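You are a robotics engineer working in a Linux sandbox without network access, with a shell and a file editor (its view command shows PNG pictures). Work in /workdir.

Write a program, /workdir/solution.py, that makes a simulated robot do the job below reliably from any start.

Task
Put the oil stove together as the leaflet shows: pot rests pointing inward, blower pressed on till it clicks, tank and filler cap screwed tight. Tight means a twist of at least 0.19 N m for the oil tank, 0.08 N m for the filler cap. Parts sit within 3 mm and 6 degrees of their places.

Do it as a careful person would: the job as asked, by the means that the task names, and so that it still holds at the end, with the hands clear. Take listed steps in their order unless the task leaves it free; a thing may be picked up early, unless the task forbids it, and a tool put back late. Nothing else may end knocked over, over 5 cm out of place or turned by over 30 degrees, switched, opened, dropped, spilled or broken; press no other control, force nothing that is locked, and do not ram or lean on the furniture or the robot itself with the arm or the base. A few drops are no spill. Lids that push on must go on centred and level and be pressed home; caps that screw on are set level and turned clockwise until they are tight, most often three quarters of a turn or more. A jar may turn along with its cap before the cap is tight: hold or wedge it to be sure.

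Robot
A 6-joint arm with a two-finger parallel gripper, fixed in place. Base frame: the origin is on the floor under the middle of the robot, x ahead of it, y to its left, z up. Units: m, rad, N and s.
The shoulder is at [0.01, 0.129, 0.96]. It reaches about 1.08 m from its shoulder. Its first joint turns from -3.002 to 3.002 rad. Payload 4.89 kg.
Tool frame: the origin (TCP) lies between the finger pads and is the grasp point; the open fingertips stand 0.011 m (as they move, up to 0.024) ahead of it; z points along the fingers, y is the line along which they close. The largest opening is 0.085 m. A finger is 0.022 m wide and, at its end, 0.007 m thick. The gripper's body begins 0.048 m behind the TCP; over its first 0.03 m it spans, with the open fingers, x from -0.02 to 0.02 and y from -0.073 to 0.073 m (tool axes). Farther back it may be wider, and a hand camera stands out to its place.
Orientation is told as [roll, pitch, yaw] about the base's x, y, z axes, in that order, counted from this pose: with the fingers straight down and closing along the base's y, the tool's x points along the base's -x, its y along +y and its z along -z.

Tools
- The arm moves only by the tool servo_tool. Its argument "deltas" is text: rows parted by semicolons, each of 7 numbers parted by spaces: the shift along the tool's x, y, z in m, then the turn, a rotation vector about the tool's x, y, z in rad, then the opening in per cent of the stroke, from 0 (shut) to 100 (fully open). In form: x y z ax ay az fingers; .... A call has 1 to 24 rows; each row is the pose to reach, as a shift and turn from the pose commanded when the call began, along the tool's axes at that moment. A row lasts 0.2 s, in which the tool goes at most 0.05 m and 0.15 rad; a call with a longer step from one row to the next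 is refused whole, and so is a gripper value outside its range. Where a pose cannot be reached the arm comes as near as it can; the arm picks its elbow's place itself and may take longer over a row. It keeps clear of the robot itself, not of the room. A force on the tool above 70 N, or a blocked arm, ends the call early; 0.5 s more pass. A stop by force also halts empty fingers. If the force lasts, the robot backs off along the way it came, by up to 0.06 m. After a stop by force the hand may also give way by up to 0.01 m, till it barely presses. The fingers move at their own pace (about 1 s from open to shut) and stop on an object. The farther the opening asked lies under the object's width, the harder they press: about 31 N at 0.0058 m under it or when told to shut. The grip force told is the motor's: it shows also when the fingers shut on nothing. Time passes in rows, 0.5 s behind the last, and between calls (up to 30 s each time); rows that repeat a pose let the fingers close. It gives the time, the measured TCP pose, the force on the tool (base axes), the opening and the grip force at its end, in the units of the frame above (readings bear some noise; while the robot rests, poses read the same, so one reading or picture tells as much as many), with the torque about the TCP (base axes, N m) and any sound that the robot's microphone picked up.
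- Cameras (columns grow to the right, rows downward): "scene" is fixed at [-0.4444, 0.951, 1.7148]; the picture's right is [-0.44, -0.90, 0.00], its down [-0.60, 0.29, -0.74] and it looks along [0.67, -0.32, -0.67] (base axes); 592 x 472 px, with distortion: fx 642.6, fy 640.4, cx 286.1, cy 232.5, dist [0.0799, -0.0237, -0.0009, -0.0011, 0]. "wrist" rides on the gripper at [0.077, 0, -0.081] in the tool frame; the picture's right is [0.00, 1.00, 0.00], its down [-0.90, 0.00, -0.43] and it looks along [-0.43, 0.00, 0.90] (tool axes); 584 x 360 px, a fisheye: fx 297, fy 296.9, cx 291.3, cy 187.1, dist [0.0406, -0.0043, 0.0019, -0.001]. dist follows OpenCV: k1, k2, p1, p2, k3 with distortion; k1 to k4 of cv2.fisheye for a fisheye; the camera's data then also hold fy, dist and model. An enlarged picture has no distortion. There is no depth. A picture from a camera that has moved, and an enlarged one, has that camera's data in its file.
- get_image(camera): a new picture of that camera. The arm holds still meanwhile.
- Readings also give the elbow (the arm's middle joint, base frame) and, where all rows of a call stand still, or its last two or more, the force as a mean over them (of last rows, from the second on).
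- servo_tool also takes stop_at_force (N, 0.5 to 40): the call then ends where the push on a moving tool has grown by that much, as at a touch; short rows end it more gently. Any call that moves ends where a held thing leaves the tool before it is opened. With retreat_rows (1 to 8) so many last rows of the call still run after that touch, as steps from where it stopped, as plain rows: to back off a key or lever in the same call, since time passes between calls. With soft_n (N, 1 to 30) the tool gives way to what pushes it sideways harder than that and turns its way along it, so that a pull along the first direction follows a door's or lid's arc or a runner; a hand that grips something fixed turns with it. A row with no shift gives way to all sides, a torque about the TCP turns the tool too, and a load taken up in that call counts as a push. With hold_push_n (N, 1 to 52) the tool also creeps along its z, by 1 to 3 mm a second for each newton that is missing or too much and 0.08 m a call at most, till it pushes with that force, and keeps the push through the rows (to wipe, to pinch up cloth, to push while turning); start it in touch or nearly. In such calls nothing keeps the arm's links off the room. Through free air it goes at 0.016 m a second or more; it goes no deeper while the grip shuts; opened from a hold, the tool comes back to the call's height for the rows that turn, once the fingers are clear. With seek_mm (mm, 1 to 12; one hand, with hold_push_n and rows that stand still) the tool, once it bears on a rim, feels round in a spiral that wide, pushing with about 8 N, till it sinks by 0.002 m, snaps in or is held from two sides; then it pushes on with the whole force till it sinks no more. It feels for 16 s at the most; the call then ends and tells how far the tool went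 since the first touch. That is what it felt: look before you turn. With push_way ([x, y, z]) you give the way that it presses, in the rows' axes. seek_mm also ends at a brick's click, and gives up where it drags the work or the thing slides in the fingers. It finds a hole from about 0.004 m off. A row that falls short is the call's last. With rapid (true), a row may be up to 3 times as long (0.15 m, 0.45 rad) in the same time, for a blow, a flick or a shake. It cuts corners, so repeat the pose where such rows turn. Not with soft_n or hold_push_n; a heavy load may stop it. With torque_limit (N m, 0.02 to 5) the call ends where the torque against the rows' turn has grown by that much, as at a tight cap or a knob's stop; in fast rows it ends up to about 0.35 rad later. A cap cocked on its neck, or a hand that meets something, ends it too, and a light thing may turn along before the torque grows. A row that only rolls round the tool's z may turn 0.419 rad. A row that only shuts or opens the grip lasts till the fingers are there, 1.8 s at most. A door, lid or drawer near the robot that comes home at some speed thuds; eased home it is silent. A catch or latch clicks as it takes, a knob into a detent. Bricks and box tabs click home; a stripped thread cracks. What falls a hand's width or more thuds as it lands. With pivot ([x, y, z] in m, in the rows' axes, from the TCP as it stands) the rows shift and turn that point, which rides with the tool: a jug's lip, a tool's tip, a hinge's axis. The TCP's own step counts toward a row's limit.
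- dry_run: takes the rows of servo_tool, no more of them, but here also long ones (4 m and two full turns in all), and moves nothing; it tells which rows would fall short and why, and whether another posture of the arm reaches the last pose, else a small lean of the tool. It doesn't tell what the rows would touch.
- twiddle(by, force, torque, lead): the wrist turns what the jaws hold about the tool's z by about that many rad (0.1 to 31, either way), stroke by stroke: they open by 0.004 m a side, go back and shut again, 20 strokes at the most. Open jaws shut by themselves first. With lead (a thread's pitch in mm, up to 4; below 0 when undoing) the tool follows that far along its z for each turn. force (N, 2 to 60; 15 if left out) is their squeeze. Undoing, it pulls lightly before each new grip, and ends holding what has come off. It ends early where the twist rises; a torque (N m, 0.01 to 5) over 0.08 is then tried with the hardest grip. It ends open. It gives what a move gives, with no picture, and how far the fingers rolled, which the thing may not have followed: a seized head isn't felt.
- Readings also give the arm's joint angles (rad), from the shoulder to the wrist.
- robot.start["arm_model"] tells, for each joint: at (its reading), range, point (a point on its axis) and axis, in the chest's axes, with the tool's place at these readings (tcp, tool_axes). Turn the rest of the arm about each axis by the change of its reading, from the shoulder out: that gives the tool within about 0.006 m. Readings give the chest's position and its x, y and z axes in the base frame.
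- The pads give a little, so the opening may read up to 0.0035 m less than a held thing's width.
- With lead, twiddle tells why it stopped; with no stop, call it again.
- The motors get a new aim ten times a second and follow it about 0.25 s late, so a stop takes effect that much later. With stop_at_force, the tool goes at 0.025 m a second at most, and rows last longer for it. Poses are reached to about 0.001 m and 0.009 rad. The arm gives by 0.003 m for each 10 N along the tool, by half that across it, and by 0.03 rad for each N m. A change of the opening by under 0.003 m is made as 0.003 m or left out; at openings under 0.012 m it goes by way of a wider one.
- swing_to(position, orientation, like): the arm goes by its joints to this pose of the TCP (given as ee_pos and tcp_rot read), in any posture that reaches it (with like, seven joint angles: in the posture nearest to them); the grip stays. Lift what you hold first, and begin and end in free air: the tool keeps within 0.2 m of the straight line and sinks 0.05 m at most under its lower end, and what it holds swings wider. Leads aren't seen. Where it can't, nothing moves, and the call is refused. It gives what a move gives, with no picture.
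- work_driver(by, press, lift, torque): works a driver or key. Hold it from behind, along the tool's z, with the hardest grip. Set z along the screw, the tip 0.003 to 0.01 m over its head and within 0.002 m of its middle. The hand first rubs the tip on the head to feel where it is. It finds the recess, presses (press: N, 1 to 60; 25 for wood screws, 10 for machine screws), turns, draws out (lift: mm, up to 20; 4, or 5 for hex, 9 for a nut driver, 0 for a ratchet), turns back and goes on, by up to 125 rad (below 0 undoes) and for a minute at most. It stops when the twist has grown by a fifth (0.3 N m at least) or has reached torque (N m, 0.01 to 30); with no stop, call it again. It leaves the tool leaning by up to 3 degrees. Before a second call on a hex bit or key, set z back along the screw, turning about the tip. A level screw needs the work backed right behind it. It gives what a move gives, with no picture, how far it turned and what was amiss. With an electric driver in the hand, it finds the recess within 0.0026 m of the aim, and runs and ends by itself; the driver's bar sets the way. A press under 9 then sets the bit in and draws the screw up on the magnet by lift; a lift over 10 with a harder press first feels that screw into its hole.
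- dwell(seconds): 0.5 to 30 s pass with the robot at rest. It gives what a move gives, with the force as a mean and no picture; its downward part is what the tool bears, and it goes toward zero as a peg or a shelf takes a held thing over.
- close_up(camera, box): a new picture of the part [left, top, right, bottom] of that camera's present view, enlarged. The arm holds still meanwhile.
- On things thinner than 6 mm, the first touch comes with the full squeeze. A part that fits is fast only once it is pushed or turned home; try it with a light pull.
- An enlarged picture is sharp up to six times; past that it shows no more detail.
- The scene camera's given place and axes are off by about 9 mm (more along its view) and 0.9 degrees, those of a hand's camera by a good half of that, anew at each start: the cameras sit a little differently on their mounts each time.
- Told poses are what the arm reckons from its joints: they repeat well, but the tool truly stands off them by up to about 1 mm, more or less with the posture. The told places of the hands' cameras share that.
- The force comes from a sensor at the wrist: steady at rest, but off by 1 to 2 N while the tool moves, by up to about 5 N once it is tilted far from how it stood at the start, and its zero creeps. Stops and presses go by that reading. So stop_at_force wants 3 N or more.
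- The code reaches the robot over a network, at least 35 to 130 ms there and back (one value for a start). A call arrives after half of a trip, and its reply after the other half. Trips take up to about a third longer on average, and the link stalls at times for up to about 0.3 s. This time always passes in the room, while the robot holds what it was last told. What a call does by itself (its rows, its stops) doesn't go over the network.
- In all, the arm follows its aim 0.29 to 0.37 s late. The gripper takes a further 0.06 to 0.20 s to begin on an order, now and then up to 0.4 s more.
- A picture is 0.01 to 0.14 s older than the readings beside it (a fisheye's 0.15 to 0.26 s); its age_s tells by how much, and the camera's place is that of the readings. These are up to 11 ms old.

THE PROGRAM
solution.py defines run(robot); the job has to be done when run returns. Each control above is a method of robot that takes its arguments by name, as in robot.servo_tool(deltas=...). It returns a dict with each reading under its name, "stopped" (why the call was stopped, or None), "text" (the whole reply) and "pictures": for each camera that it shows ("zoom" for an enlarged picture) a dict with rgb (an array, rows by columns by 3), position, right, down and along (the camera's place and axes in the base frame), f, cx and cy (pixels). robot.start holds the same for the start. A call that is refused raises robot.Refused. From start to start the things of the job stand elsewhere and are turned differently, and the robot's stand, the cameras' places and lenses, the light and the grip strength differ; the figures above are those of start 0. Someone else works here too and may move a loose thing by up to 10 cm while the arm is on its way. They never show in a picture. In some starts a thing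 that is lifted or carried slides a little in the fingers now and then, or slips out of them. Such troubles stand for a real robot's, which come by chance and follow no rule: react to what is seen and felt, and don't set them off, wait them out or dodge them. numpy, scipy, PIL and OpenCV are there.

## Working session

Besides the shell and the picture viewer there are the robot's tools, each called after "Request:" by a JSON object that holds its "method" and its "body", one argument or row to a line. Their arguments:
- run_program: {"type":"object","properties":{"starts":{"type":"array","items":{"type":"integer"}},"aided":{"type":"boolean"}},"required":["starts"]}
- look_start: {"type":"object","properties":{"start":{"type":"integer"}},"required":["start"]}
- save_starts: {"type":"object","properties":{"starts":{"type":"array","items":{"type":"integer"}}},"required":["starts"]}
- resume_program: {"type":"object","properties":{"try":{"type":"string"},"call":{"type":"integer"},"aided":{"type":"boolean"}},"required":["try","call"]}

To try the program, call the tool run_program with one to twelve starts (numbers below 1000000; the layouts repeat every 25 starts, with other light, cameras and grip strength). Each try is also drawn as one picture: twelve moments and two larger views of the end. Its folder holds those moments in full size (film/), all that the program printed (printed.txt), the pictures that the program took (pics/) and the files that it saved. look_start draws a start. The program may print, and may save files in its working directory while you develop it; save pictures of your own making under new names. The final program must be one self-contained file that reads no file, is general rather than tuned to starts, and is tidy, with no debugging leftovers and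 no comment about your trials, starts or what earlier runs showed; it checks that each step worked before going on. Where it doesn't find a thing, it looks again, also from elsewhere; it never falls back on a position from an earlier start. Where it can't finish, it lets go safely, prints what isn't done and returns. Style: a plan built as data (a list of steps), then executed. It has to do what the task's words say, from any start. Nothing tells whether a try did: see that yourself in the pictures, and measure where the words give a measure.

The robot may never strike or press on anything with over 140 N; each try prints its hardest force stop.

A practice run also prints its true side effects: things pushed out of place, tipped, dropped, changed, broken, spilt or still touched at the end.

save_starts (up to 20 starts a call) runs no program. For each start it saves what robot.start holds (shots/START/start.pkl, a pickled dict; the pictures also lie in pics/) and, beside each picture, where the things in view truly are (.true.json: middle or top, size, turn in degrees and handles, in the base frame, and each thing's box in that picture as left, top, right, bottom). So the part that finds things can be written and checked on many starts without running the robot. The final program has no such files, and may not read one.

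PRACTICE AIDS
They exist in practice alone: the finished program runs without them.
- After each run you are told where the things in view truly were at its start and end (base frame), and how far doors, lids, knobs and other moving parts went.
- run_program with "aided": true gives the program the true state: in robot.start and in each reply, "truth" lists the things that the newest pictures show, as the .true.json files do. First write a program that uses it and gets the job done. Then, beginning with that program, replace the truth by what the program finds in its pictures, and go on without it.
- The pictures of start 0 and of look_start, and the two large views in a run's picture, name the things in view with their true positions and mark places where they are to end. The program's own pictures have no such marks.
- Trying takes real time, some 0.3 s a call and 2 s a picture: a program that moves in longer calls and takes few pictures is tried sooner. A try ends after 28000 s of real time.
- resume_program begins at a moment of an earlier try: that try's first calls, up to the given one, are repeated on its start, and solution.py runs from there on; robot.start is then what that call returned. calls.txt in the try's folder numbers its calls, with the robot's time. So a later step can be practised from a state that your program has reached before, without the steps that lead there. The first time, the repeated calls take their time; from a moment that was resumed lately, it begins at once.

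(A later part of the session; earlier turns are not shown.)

Request:
{"method": "run_program", "body": {
  "starts": [35002,36003,37005,38006,39009,40010,41014,42016,43021,44023,45017,46020]
}}

```text
start 35002: the program ran to its end; ended at 967 s after 477 calls; force stops 0; side effects: none; picture: runs/077_start35002/film.png
truly, at the start (base frame, m): stove base middle [0.513, 0.555, 0.791], turned 53.0 degrees; air riser middle [0.177, 0.609, 0.775], turned -15.0 degrees; brass burner head middle [0.385, 0.688, 0.753], turned 32.0 degrees; flame sleeve middle [0.433, 0.807, 0.794], turned 171.0 degrees; pot rest middle [0.77, 0.527, 0.795], turned -74.0 degrees; pot rest middle [0.546, 0.258, 0.795], turned -82.0 degrees; pot rest middle [0.634, 0.378, 0.795], turned 39.0 degrees; pot rest middle [0.882, 0.43, 0.795], turned -49.0 degrees; battery blower middle [0.255, 0.692, 0.767], turned -62.0 degrees; oil tank middle [0.27, 0.916, 0.768], turned 74.0 degrees; filler cap middle [0.56, 0.343, 0.747], turned -19.0 degrees; pot rest block middle [0.747, 0.309, 0.758], turned 45.0 degrees
truly, at the end (base frame, m): stove base middle [0.513, 0.555, 0.791], turned 53.0 degrees; air riser middle [0.513, 0.555, 0.807], turned -49.0 degrees; brass burner head middle [0.512, 0.555, 0.842], turned 12.0 degrees; flame sleeve middle [0.514, 0.554, 0.826], turned 154.0 degrees; pot rest middle [0.475, 0.505, 0.852], turned -127.0 degrees; pot rest middle [0.463, 0.592, 0.852], turned 142.0 degrees; pot rest middle [0.563, 0.517, 0.852], turned -38.0 degrees; pot rest middle [0.551, 0.604, 0.852], turned 53.0 degrees; battery blower middle [0.413, 0.424, 0.813], turned 157.0 degrees; oil tank middle [0.613, 0.686, 0.882], turned 152.0 degrees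; filler cap middle [0.613, 0.686, 0.926], turned -100.0 degrees
blower pressed onto the spigot: the blower is not as it was
The stove is put together.

start 36003: the program ran to its end; ended at 877 s after 420 calls; force stops 0; side effects: none; picture: runs/077_start36003/film.png
truly, at the start (base frame, m): stove base middle [0.599, 0.469, 0.791], turned -44.0 degrees; air riser middle [0.398, 0.591, 0.775], turned 0.0 degrees; brass burner head middle [0.324, 0.717, 0.753], turned 23.0 degrees; flame sleeve middle [0.42, 0.855, 0.794], turned 147.0 degrees; pot rest middle [0.738, 0.256, 0.795], turned 133.0 degrees; pot rest middle [0.852, 0.134, 0.795], turned 158.0 degrees; pot rest middle [0.637, 0.206, 0.795], turned -52.0 degrees; pot rest middle [0.956, 0.276, 0.795], turned -138.0 degrees; battery blower middle [0.332, 0.499, 0.767], turned 124.0 degrees; oil tank middle [0.225, 0.677, 0.768], turned -141.0 degrees; filler cap middle [0.864, 0.4, 0.747], turned -146.0 degrees; pot rest block middle [0.808, 0.234, 0.758], turned 45.0 degrees
truly, at the end (base frame, m): stove base middle [0.598, 0.469, 0.791], turned -44.0 degrees; air riser middle [0.598, 0.469, 0.807], turned -17.0 degrees; brass burner head middle [0.598, 0.469, 0.842], turned -4.0 degrees; flame sleeve middle [0.598, 0.469, 0.826], turned 147.0 degrees; pot rest middle [0.554, 0.512, 0.852], turned 136.0 degrees; pot rest middle [0.642, 0.513, 0.852], turned 45.0 degrees; pot rest middle [0.643, 0.426, 0.852], turned -44.0 degrees; pot rest middle [0.555, 0.424, 0.852], turned -134.0 degrees; battery blower middle [0.48, 0.584, 0.813], turned -150.0 degrees; oil tank middle [0.717, 0.354, 0.882], turned -14.0 degrees; filler cap middle [0.717, 0.354, 0.926], turned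 -175.0 degrees
filler cap screwed onto the tank: the cap is not as it was
The stove is put together.

start 37005: the program ran to its end; ended at 821 s after 399 calls; force stops 0; side effects: none; picture: runs/077_start37005/film.png
truly, at the start (base frame, m): stove base middle [0.615, -0.1, 0.791], turned -90.0 degrees; air riser middle [0.646, 0.15, 0.775], turned -110.0 degrees; brass burner head middle [0.854, 0.292, 0.753], turned -76.0 degrees; flame sleeve middle [0.834, 0.097, 0.794], turned 23.0 degrees; pot rest middle [0.841, -0.38, 0.795], turned 143.0 degrees; pot rest middle [0.529, -0.38, 0.795], turned 146.0 degrees; pot rest middle [0.787, -0.184, 0.795], turned 1.0 degrees; pot rest middle [0.801, -0.576, 0.795], turned -55.0 degrees; battery blower middle [0.799, -0.06, 0.767], turned -17.0 degrees; oil tank middle [0.628, 0.271, 0.768], turned -109.0 degrees; filler cap middle [0.68, -0.362, 0.747], turned -10.0 degrees
truly, at the end (base frame, m): stove base middle [0.615, -0.1, 0.791], turned -90.0 degrees; air riser middle [0.615, -0.1, 0.807], turned -127.0 degrees; brass burner head middle [0.615, -0.1, 0.842], turned -113.0 degrees; flame sleeve middle [0.615, -0.1, 0.826], turned -2.0 degrees; pot rest middle [0.553, -0.1, 0.852], turned -180.0 degrees; pot rest middle [0.614, -0.038, 0.852], turned 90.0 degrees; pot rest middle [0.616, -0.162, 0.852], turned -90.0 degrees; pot rest middle [0.677, -0.1, 0.852], turned 1.0 degrees; battery blower middle [0.614, 0.065, 0.813], turned 150.0 degrees; oil tank middle [0.616, -0.265, 0.882], turned -82.0 degrees; filler cap middle [0.616, -0.265, 0.926], turned -44.0 degrees
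The stove is put together.

start 38006: the program ran to its end; ended at 846 s after 404 calls; force stops 0; side effects: none; picture: runs/077_start38006/film.png
truly, at the start (base frame, m): stove base middle [0.557, 0.491, 0.791], turned -47.0 degrees; air riser middle [0.507, 0.3, 0.775], turned 130.0 degrees; brass burner head middle [0.337, 0.899, 0.753], turned -123.0 degrees; flame sleeve middle [0.424, 0.801, 0.794], turned 3.0 degrees; pot rest middle [0.67, 0.144, 0.795], turned 16.0 degrees; pot rest middle [0.796, 0.367, 0.795], turned 103.0 degrees; pot rest middle [0.664, 0.628, 0.795], turned -49.0 degrees; pot rest middle [0.924, 0.218, 0.795], turned 7.0 degrees; battery blower middle [0.559, 0.746, 0.767], turned -72.0 degrees; oil tank middle [0.245, 0.671, 0.768], turned 121.0 degrees; filler cap middle [0.333, 0.484, 0.747], turned -152.0 degrees; pot rest block middle [0.804, 0.314, 0.758], turned 37.0 degrees
truly, at the end (base frame, m): stove base middle [0.557, 0.491, 0.791], turned -47.0 degrees; air riser middle [0.557, 0.492, 0.807], turned 136.0 degrees; brass burner head middle [0.556, 0.492, 0.842], turned -157.0 degrees; flame sleeve middle [0.557, 0.491, 0.826], turned -17.0 degrees; pot rest middle [0.514, 0.537, 0.852], turned 133.0 degrees; pot rest middle [0.599, 0.446, 0.852], turned -47.0 degrees; pot rest middle [0.511, 0.449, 0.852], turned -137.0 degrees; pot rest middle [0.602, 0.534, 0.852], turned 43.0 degrees; battery blower middle [0.444, 0.612, 0.813], turned -137.0 degrees; oil tank middle [0.669, 0.371, 0.882], turned -2.0 degrees; filler cap middle [0.669, 0.371, 0.926], turned 155.0 degrees
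The stove is put together.

start 39009: the program ran to its end; ended at 823 s after 406 calls; force stops 0; side effects: none; picture: runs/077_start39009/film.png
truly, at the start (base frame, m): stove base middle [0.595, 0.398, 0.791], turned -45.0 degrees; air riser middle [0.395, 0.61, 0.775], turned -5.0 degrees; brass burner head middle [0.503, 0.253, 0.753], turned 67.0 degrees; flame sleeve middle [0.498, 0.675, 0.794], turned -50.0 degrees; pot rest middle [0.77, -0.014, 0.795], turned 114.0 degrees; pot rest middle [0.895, 0.11, 0.795], turned 126.0 degrees; pot rest middle [0.603, 0.154, 0.795], turned -25.0 degrees; pot rest middle [0.775, 0.455, 0.795], turned -174.0 degrees; battery blower middle [0.338, 0.695, 0.767], turned 137.0 degrees; oil tank middle [0.17, 0.654, 0.768], turned -67.0 degrees; filler cap middle [0.735, 0.207, 0.747], turned 84.0 degrees; pot rest block middle [0.818, 0.168, 0.758], turned 45.0 degrees
truly, at the end (base frame, m): stove base middle [0.595, 0.397, 0.791], turned -45.0 degrees; air riser middle [0.596, 0.397, 0.807], turned -27.0 degrees; brass burner head middle [0.596, 0.397, 0.842], turned 80.0 degrees; flame sleeve middle [0.596, 0.398, 0.826], turned -77.0 degrees; pot rest middle [0.639, 0.441, 0.852], turned 45.0 degrees; pot rest middle [0.552, 0.354, 0.852], turned -135.0 degrees; pot rest middle [0.64, 0.353, 0.852], turned -45.0 degrees; pot rest middle [0.551, 0.441, 0.852], turned 135.0 degrees; battery blower middle [0.479, 0.514, 0.813], turned -151.0 degrees; oil tank middle [0.712, 0.281, 0.882], turned -10.0 degrees; filler cap middle [0.712, 0.281, 0.926], turned 84.0 degrees
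The stove is put together.

start 40010: the program ran to its end; ended at 923 s after 437 calls; force stops 0; side effects: none; picture: runs/077_start40010/film.png
truly, at the start (base frame, m): stove base middle [0.709, -0.165, 0.791], turned -134.0 degrees; air riser middle [0.815, 0.071, 0.775], turned -118.0 degrees; brass burner head middle [0.926, -0.043, 0.753], turned -156.0 degrees; flame sleeve middle [0.996, 0.024, 0.794], turned 138.0 degrees; pot rest middle [0.527, -0.072, 0.795], turned -88.0 degrees; pot rest middle [0.419, -0.231, 0.795], turned 30.0 degrees; pot rest middle [0.672, -0.547, 0.795], turned -83.0 degrees; pot rest middle [0.285, -0.4, 0.795], turned -103.0 degrees; battery blower middle [0.927, 0.172, 0.767], turned 76.0 degrees; oil tank middle [0.671, 0.07, 0.768], turned -161.0 degrees; filler cap middle [0.535, -0.353, 0.747], turned 120.0 degrees
truly, at the end (base frame, m): stove base middle [0.708, -0.165, 0.791], turned -134.0 degrees; air riser middle [0.708, -0.165, 0.807], turned -137.0 degrees; brass burner head middle [0.708, -0.165, 0.842], turned -180.0 degrees; flame sleeve middle [0.708, -0.164, 0.826], turned 160.0 degrees; pot rest middle [0.664, -0.122, 0.852], turned 136.0 degrees; pot rest middle [0.665, -0.21, 0.852], turned -134.0 degrees; pot rest middle [0.753, -0.208, 0.852], turned -44.0 degrees; pot rest middle [0.751, -0.12, 0.852], turned 46.0 degrees; battery blower middle [0.823, -0.046, 0.813], turned 151.0 degrees; oil tank middle [0.594, -0.284, 0.882], turned -73.0 degrees; filler cap middle [0.594, -0.284, 0.926], turned 128.0 degrees
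pot rest 3 into a socket, fin inward: the pot rest is not as it was
The stove is put together.

start 41014: the program ran to its end; ended at 872 s after 425 calls; force stops 0; side effects: none; picture: runs/077_start41014/film.png
truly, at the start (base frame, m): stove base middle [0.424, 0.581, 0.791], turned 44.0 degrees; air riser middle [0.409, 0.859, 0.775], turned -3.0 degrees; brass burner head middle [0.181, 0.643, 0.753], turned -53.0 degrees; flame sleeve middle [0.185, 0.846, 0.794], turned -126.0 degrees; pot rest middle [0.585, 0.369, 0.795], turned 156.0 degrees; pot rest middle [0.565, 0.269, 0.795], turned 109.0 degrees; pot rest middle [0.544, 0.464, 0.795], turned 77.0 degrees; pot rest middle [0.692, 0.141, 0.795], turned -140.0 degrees; battery blower middle [0.156, 0.568, 0.767], turned -50.0 degrees; oil tank middle [0.301, 0.723, 0.768], turned 147.0 degrees; filler cap middle [0.64, 0.399, 0.747], turned 43.0 degrees; pot rest block middle [0.712, 0.274, 0.758], turned 45.0 degrees
truly, at the end (base frame, m): stove base middle [0.424, 0.581, 0.791], turned 43.0 degrees; air riser middle [0.425, 0.581, 0.807], turned -16.0 degrees; brass burner head middle [0.425, 0.581, 0.842], turned -77.0 degrees; flame sleeve middle [0.425, 0.581, 0.826], turned -154.0 degrees; pot rest middle [0.467, 0.536, 0.852], turned -47.0 degrees; pot rest middle [0.382, 0.627, 0.852], turned 133.0 degrees; pot rest middle [0.47, 0.624, 0.852], turned 43.0 degrees; pot rest middle [0.38, 0.538, 0.852], turned -137.0 degrees; battery blower middle [0.305, 0.468, 0.813], turned -137.0 degrees; oil tank middle [0.544, 0.694, 0.882], turned -2.0 degrees; filler cap middle [0.544, 0.694, 0.926], turned 36.0 degrees
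The stove is put together.

start 42016: the program ran to its end; ended at 1067 s after 519 calls; force stops 0; side effects: none; picture: runs/077_start42016/film.png
truly, at the start (base frame, m): stove base middle [0.533, 0.471, 0.791], turned -45.0 degrees; air riser middle [0.139, 0.602, 0.775], turned 103.0 degrees; brass burner head middle [0.37, 0.398, 0.753], turned -69.0 degrees; flame sleeve middle [0.275, 0.784, 0.794], turned 152.0 degrees; pot rest middle [0.849, 0.174, 0.795], turned 168.0 degrees; pot rest middle [0.624, 0.115, 0.795], turned 7.0 degrees; pot rest middle [0.903, 0.404, 0.795], turned 104.0 degrees; pot rest middle [0.767, 0.467, 0.795], turned 168.0 degrees; battery blower middle [0.141, 0.737, 0.767], turned -1.0 degrees; oil tank middle [0.239, 0.565, 0.768], turned 25.0 degrees; filler cap middle [0.422, 0.338, 0.747], turned -159.0 degrees; pot rest block middle [0.747, 0.238, 0.758], turned 45.0 degrees
truly, at the end (base frame, m): stove base middle [0.533, 0.471, 0.791], turned -45.0 degrees; air riser middle [0.533, 0.472, 0.807], turned 57.0 degrees; brass burner head middle [0.533, 0.471, 0.842], turned -67.0 degrees; flame sleeve middle [0.533, 0.471, 0.826], turned 120.0 degrees; pot rest middle [0.49, 0.515, 0.852], turned 134.0 degrees; pot rest middle [0.578, 0.514, 0.852], turned 45.0 degrees; pot rest middle [0.577, 0.427, 0.852], turned -45.0 degrees; pot rest middle [0.489, 0.428, 0.852], turned -136.0 degrees; battery blower middle [0.418, 0.589, 0.813], turned -166.0 degrees; oil tank middle [0.649, 0.353, 0.882], turned 66.0 degrees; filler cap middle [0.649, 0.353, 0.926], turned 169.0 degrees
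oil tank screwed onto the valve: the tank slipped out of the fingers
oil tank screwed onto the valve: the tank slipped out of the fingers
oil tank screwed onto the valve: the tank slipped out of the fingers
The stove is put together.

start 43021: the program ran to its end; ended at 1282 s after 653 calls; force stops 0; side effects: none; picture: runs/077_start43021/film.png
truly, at the start (base frame, m): stove base middle [0.597, 0.547, 0.791], turned -43.0 degrees; air riser middle [0.303, 0.619, 0.775], turned 10.0 degrees; brass burner head middle [0.557, 0.83, 0.753], turned 57.0 degrees; flame sleeve middle [0.392, 0.78, 0.794], turned -126.0 degrees; pot rest middle [0.673, 0.224, 0.795], turned -24.0 degrees; pot rest middle [0.912, 0.25, 0.795], turned -142.0 degrees; pot rest middle [0.783, 0.139, 0.795], turned 57.0 degrees; pot rest middle [0.754, 0.638, 0.795], turned 16.0 degrees; battery blower middle [0.415, 0.442, 0.767], turned 43.0 degrees; oil tank middle [0.197, 0.766, 0.768], turned -101.0 degrees; filler cap middle [0.578, 0.336, 0.747], turned -64.0 degrees
truly, at the end (base frame, m): stove base middle [0.596, 0.547, 0.791], turned -43.0 degrees; air riser middle [0.596, 0.547, 0.807], turned -4.0 degrees; brass burner head middle [0.597, 0.548, 0.842], turned 33.0 degrees; flame sleeve middle [0.597, 0.547, 0.826], turned -148.0 degrees; pot rest middle [0.551, 0.589, 0.852], turned 137.0 degrees; pot rest middle [0.554, 0.502, 0.852], turned -133.0 degrees; pot rest middle [0.642, 0.505, 0.852], turned -43.0 degrees; pot rest middle [0.639, 0.593, 0.852], turned 47.0 degrees; battery blower middle [0.475, 0.659, 0.813], turned 105.0 degrees; oil tank middle [0.717, 0.435, 0.882], turned 124.0 degrees; filler cap middle [0.717, 0.435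, 0.926], turned -71.0 degrees
air riser onto the peg: the riser slipped out of the fingers
pot rest 3 into a socket, fin inward: the pot rest slipped out of the fingers
blower pressed onto the spigot: the blower is not as it was
The stove is put together.

start 44023: the program ran to its end; ended at 904 s after 429 calls; force stops 0; side effects: none; picture: runs/077_start44023/film.png
truly, at the start (base frame, m): stove base middle [0.612, 0.433, 0.791], turned -39.0 degrees; air riser middle [0.359, 0.77, 0.775], turned 154.0 degrees; brass burner head middle [0.504, 0.72, 0.753], turned -11.0 degrees; flame sleeve middle [0.208, 0.732, 0.794], turned -69.0 degrees; pot rest middle [0.663, 0.121, 0.795], turned -103.0 degrees; pot rest middle [0.565, 0.178, 0.795], turned -28.0 degrees; pot rest middle [0.817, 0.054, 0.795], turned 106.0 degrees; pot rest middle [0.923, 0.353, 0.795], turned 98.0 degrees; battery blower middle [0.414, 0.621, 0.767], turned -152.0 degrees; oil tank middle [0.295, 0.463, 0.768], turned 143.0 degrees; filler cap middle [0.744, 0.027, 0.747], turned -104.0 degrees; pot rest block middle [0.768, 0.209, 0.758], turned 48.0 degrees
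truly, at the end (base frame, m): stove base middle [0.611, 0.432, 0.791], turned -39.0 degrees; air riser middle [0.612, 0.432, 0.807], turned 113.0 degrees; brass burner head middle [0.612, 0.432, 0.842], turned -26.0 degrees; flame sleeve middle [0.611, 0.432, 0.826], turned -108.0 degrees; pot rest middle [0.66, 0.394, 0.852], turned -39.0 degrees; pot rest middle [0.562, 0.471, 0.852], turned 141.0 degrees; pot rest middle [0.572, 0.384, 0.852], turned -129.0 degrees; pot rest middle [0.65, 0.481, 0.852], turned 51.0 degrees; battery blower middle [0.483, 0.536, 0.813], turned -144.0 degrees; oil tank middle [0.74, 0.329, 0.882], turned -9.0 degrees; filler cap middle [0.74, 0.329, 0.926], turned -97.0 degrees
The stove is put together.

start 45017: the program ran to its end; ended at 954 s after 462 calls; force stops 0; side effects: none; picture: runs/077_start45017/film.png
truly, at the start (base frame, m): stove base middle [0.548, -0.341, 0.791], turned -170.0 degrees; air riser middle [0.972, -0.167, 0.775], turned 171.0 degrees; brass burner head middle [0.876, -0.043, 0.753], turned -43.0 degrees; flame sleeve middle [0.863, -0.219, 0.794], turned 75.0 degrees; pot rest middle [0.402, -0.441, 0.774], turned 84.0 degrees; pot rest middle [0.271, -0.653, 0.795], turned 96.0 degrees; pot rest middle [0.452, -0.793, 0.795], turned 125.0 degrees; pot rest middle [0.685, -0.578, 0.795], turned -23.0 degrees; battery blower middle [0.81, 0.049, 0.767], turned -165.0 degrees; oil tank middle [0.733, -0.066, 0.768], turned -71.0 degrees; filler cap middle [0.245, -0.484, 0.747], turned -63.0 degrees
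truly, at the end (base frame, m): stove base middle [0.548, -0.341, 0.791], turned -170.0 degrees; air riser middle [0.548, -0.341, 0.807], turned 140.0 degrees; brass burner head middle [0.548, -0.341, 0.842], turned -81.0 degrees; flame sleeve middle [0.547, -0.341, 0.826], turned 40.0 degrees; pot rest middle [0.609, -0.33, 0.852], turned 11.0 degrees; pot rest middle [0.487, -0.352, 0.852], turned -170.0 degrees; pot rest middle [0.537, -0.279, 0.852], turned 100.0 degrees; pot rest middle [0.559, -0.402, 0.852], turned -80.0 degrees; battery blower middle [0.71, -0.312, 0.813], turned 85.0 degrees; oil tank middle [0.385, -0.37, 0.882], turned 116.0 degrees; filler cap middle [0.385, -0.37, 0.926], turned -65.0 degrees
flame sleeve into the bowl: the sleeve is not as it was
The stove is put together.

start 46020: the program ran to its end; ended at 901 s after 439 calls; force stops 0; side effects: none; picture: runs/077_start46020/film.png
truly, at the start (base frame, m): stove base middle [0.474, 0.448, 0.791], turned 30.0 degrees; air riser middle [0.011, 0.74, 0.775], turned 137.0 degrees; brass burner head middle [0.193, 0.692, 0.753], turned 16.0 degrees; flame sleeve middle [0.308, 0.837, 0.794], turned 77.0 degrees; pot rest middle [0.791, 0.425, 0.795], turned 85.0 degrees; pot rest middle [0.695, 0.378, 0.795], turned 45.0 degrees; pot rest middle [0.676, 0.157, 0.795], turned -24.0 degrees; pot rest middle [0.811, 0.211, 0.795], turned -16.0 degrees; battery blower middle [0.287, 0.64, 0.767], turned 88.0 degrees; oil tank middle [0.173, 0.541, 0.768], turned -142.0 degrees; filler cap middle [0.543, 0.23, 0.747], turned -67.0 degrees
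truly, at the end (base frame, m): stove base middle [0.474, 0.448, 0.791], turned 30.0 degrees; air riser middle [0.474, 0.449, 0.807], turned 94.0 degrees; brass burner head middle [0.473, 0.449, 0.842], turned -16.0 degrees; flame sleeve middle [0.473, 0.448, 0.826], turned 112.0 degrees; pot rest middle [0.528, 0.48, 0.852], turned 30.0 degrees; pot rest middle [0.442, 0.502, 0.852], turned 120.0 degrees; pot rest middle [0.505, 0.395, 0.852], turned -60.0 degrees; pot rest middle [0.42, 0.417, 0.852], turned -150.0 degrees; battery blower middle [0.331, 0.365, 0.813], turned -180.0 degrees; oil tank middle [0.616, 0.532, 0.882], turned -15.0 degrees; filler cap middle [0.616, 0.532, 0.926], turned -64.0 degrees
flame sleeve into the bowl: the sleeve is not as it was
The stove is put together.
```

```bash
cd /workdir; cmp solution.py final_077.py && cmp solution.py runs/077_start42016/solution.py && echo "same file as tried"; grep -nE "open\(|pickle|truth|import " solution.py; head -12 solution.py; grep -nE "#.*(start|trial|run |tried|try )" solution.py
```

```text
same file as tried
7:import contextlib
8:import functools
9:import itertools
10:from dataclasses import dataclass
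12:import cv2
13:import numpy as np
14:from numpy.linalg import inv, norm
15:from scipy.ndimage import maximum_filter, uniform_filter
16:from scipy.spatial import cKDTree
17:from scipy.spatial.transform import Rotation
"""Puts the oil stove together in the order of its leaflet.

The parts are found and measured by fitting their known shapes to the pictures of the hand's
camera.  Each step of PLAN brings one part upright into the hand, lines it up over its seat by
sight, seats it by feel, and looks at the result.  Poses are 4x4 matrices; units are m, rad, N.
"""
import contextlib
import functools
import itertools
from dataclasses import dataclass

import cv2
```

View /workdir/runs/077_start42016/film.png

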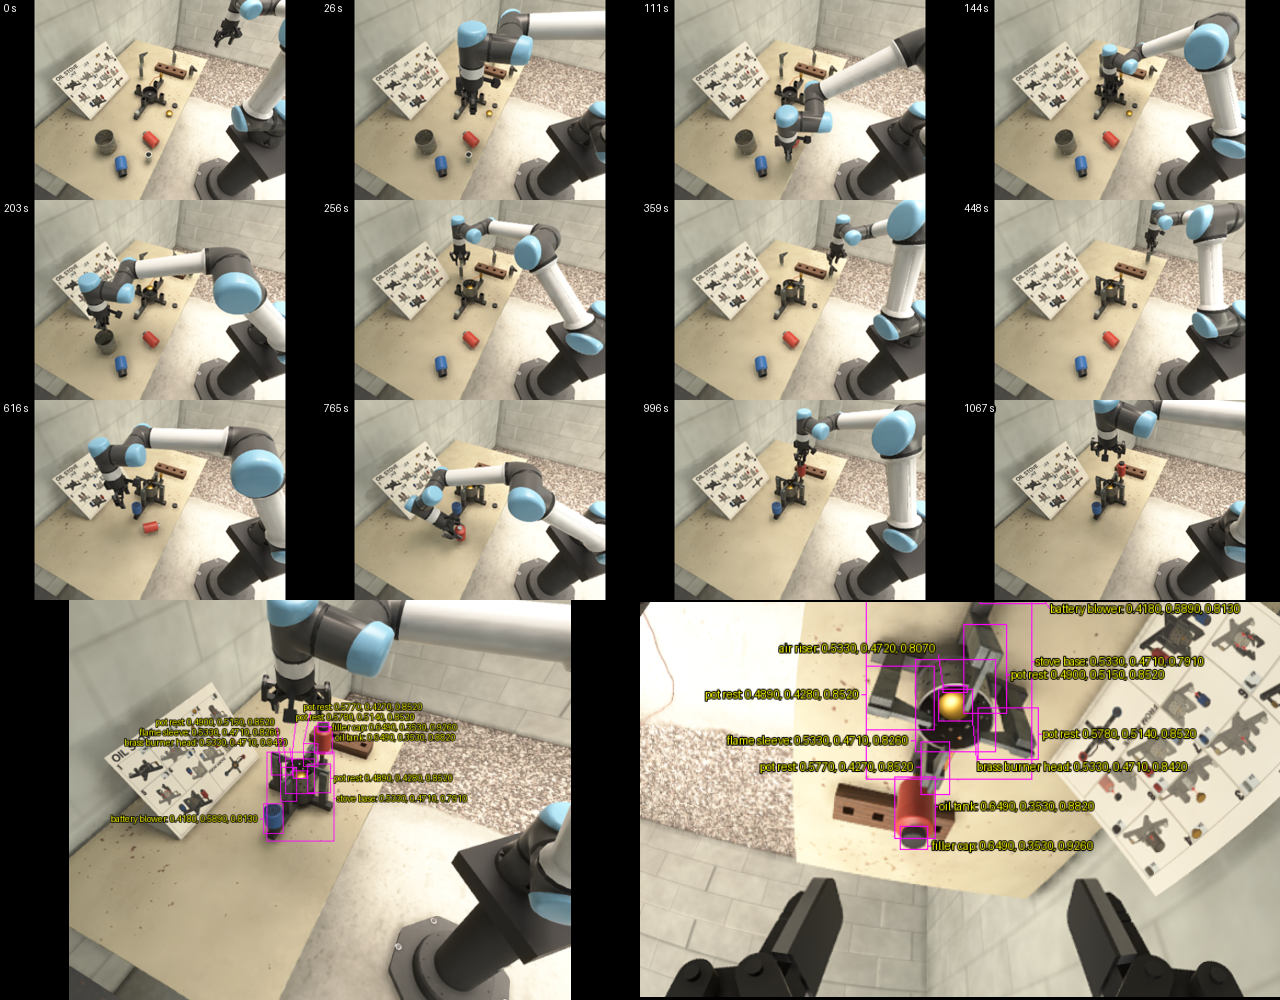

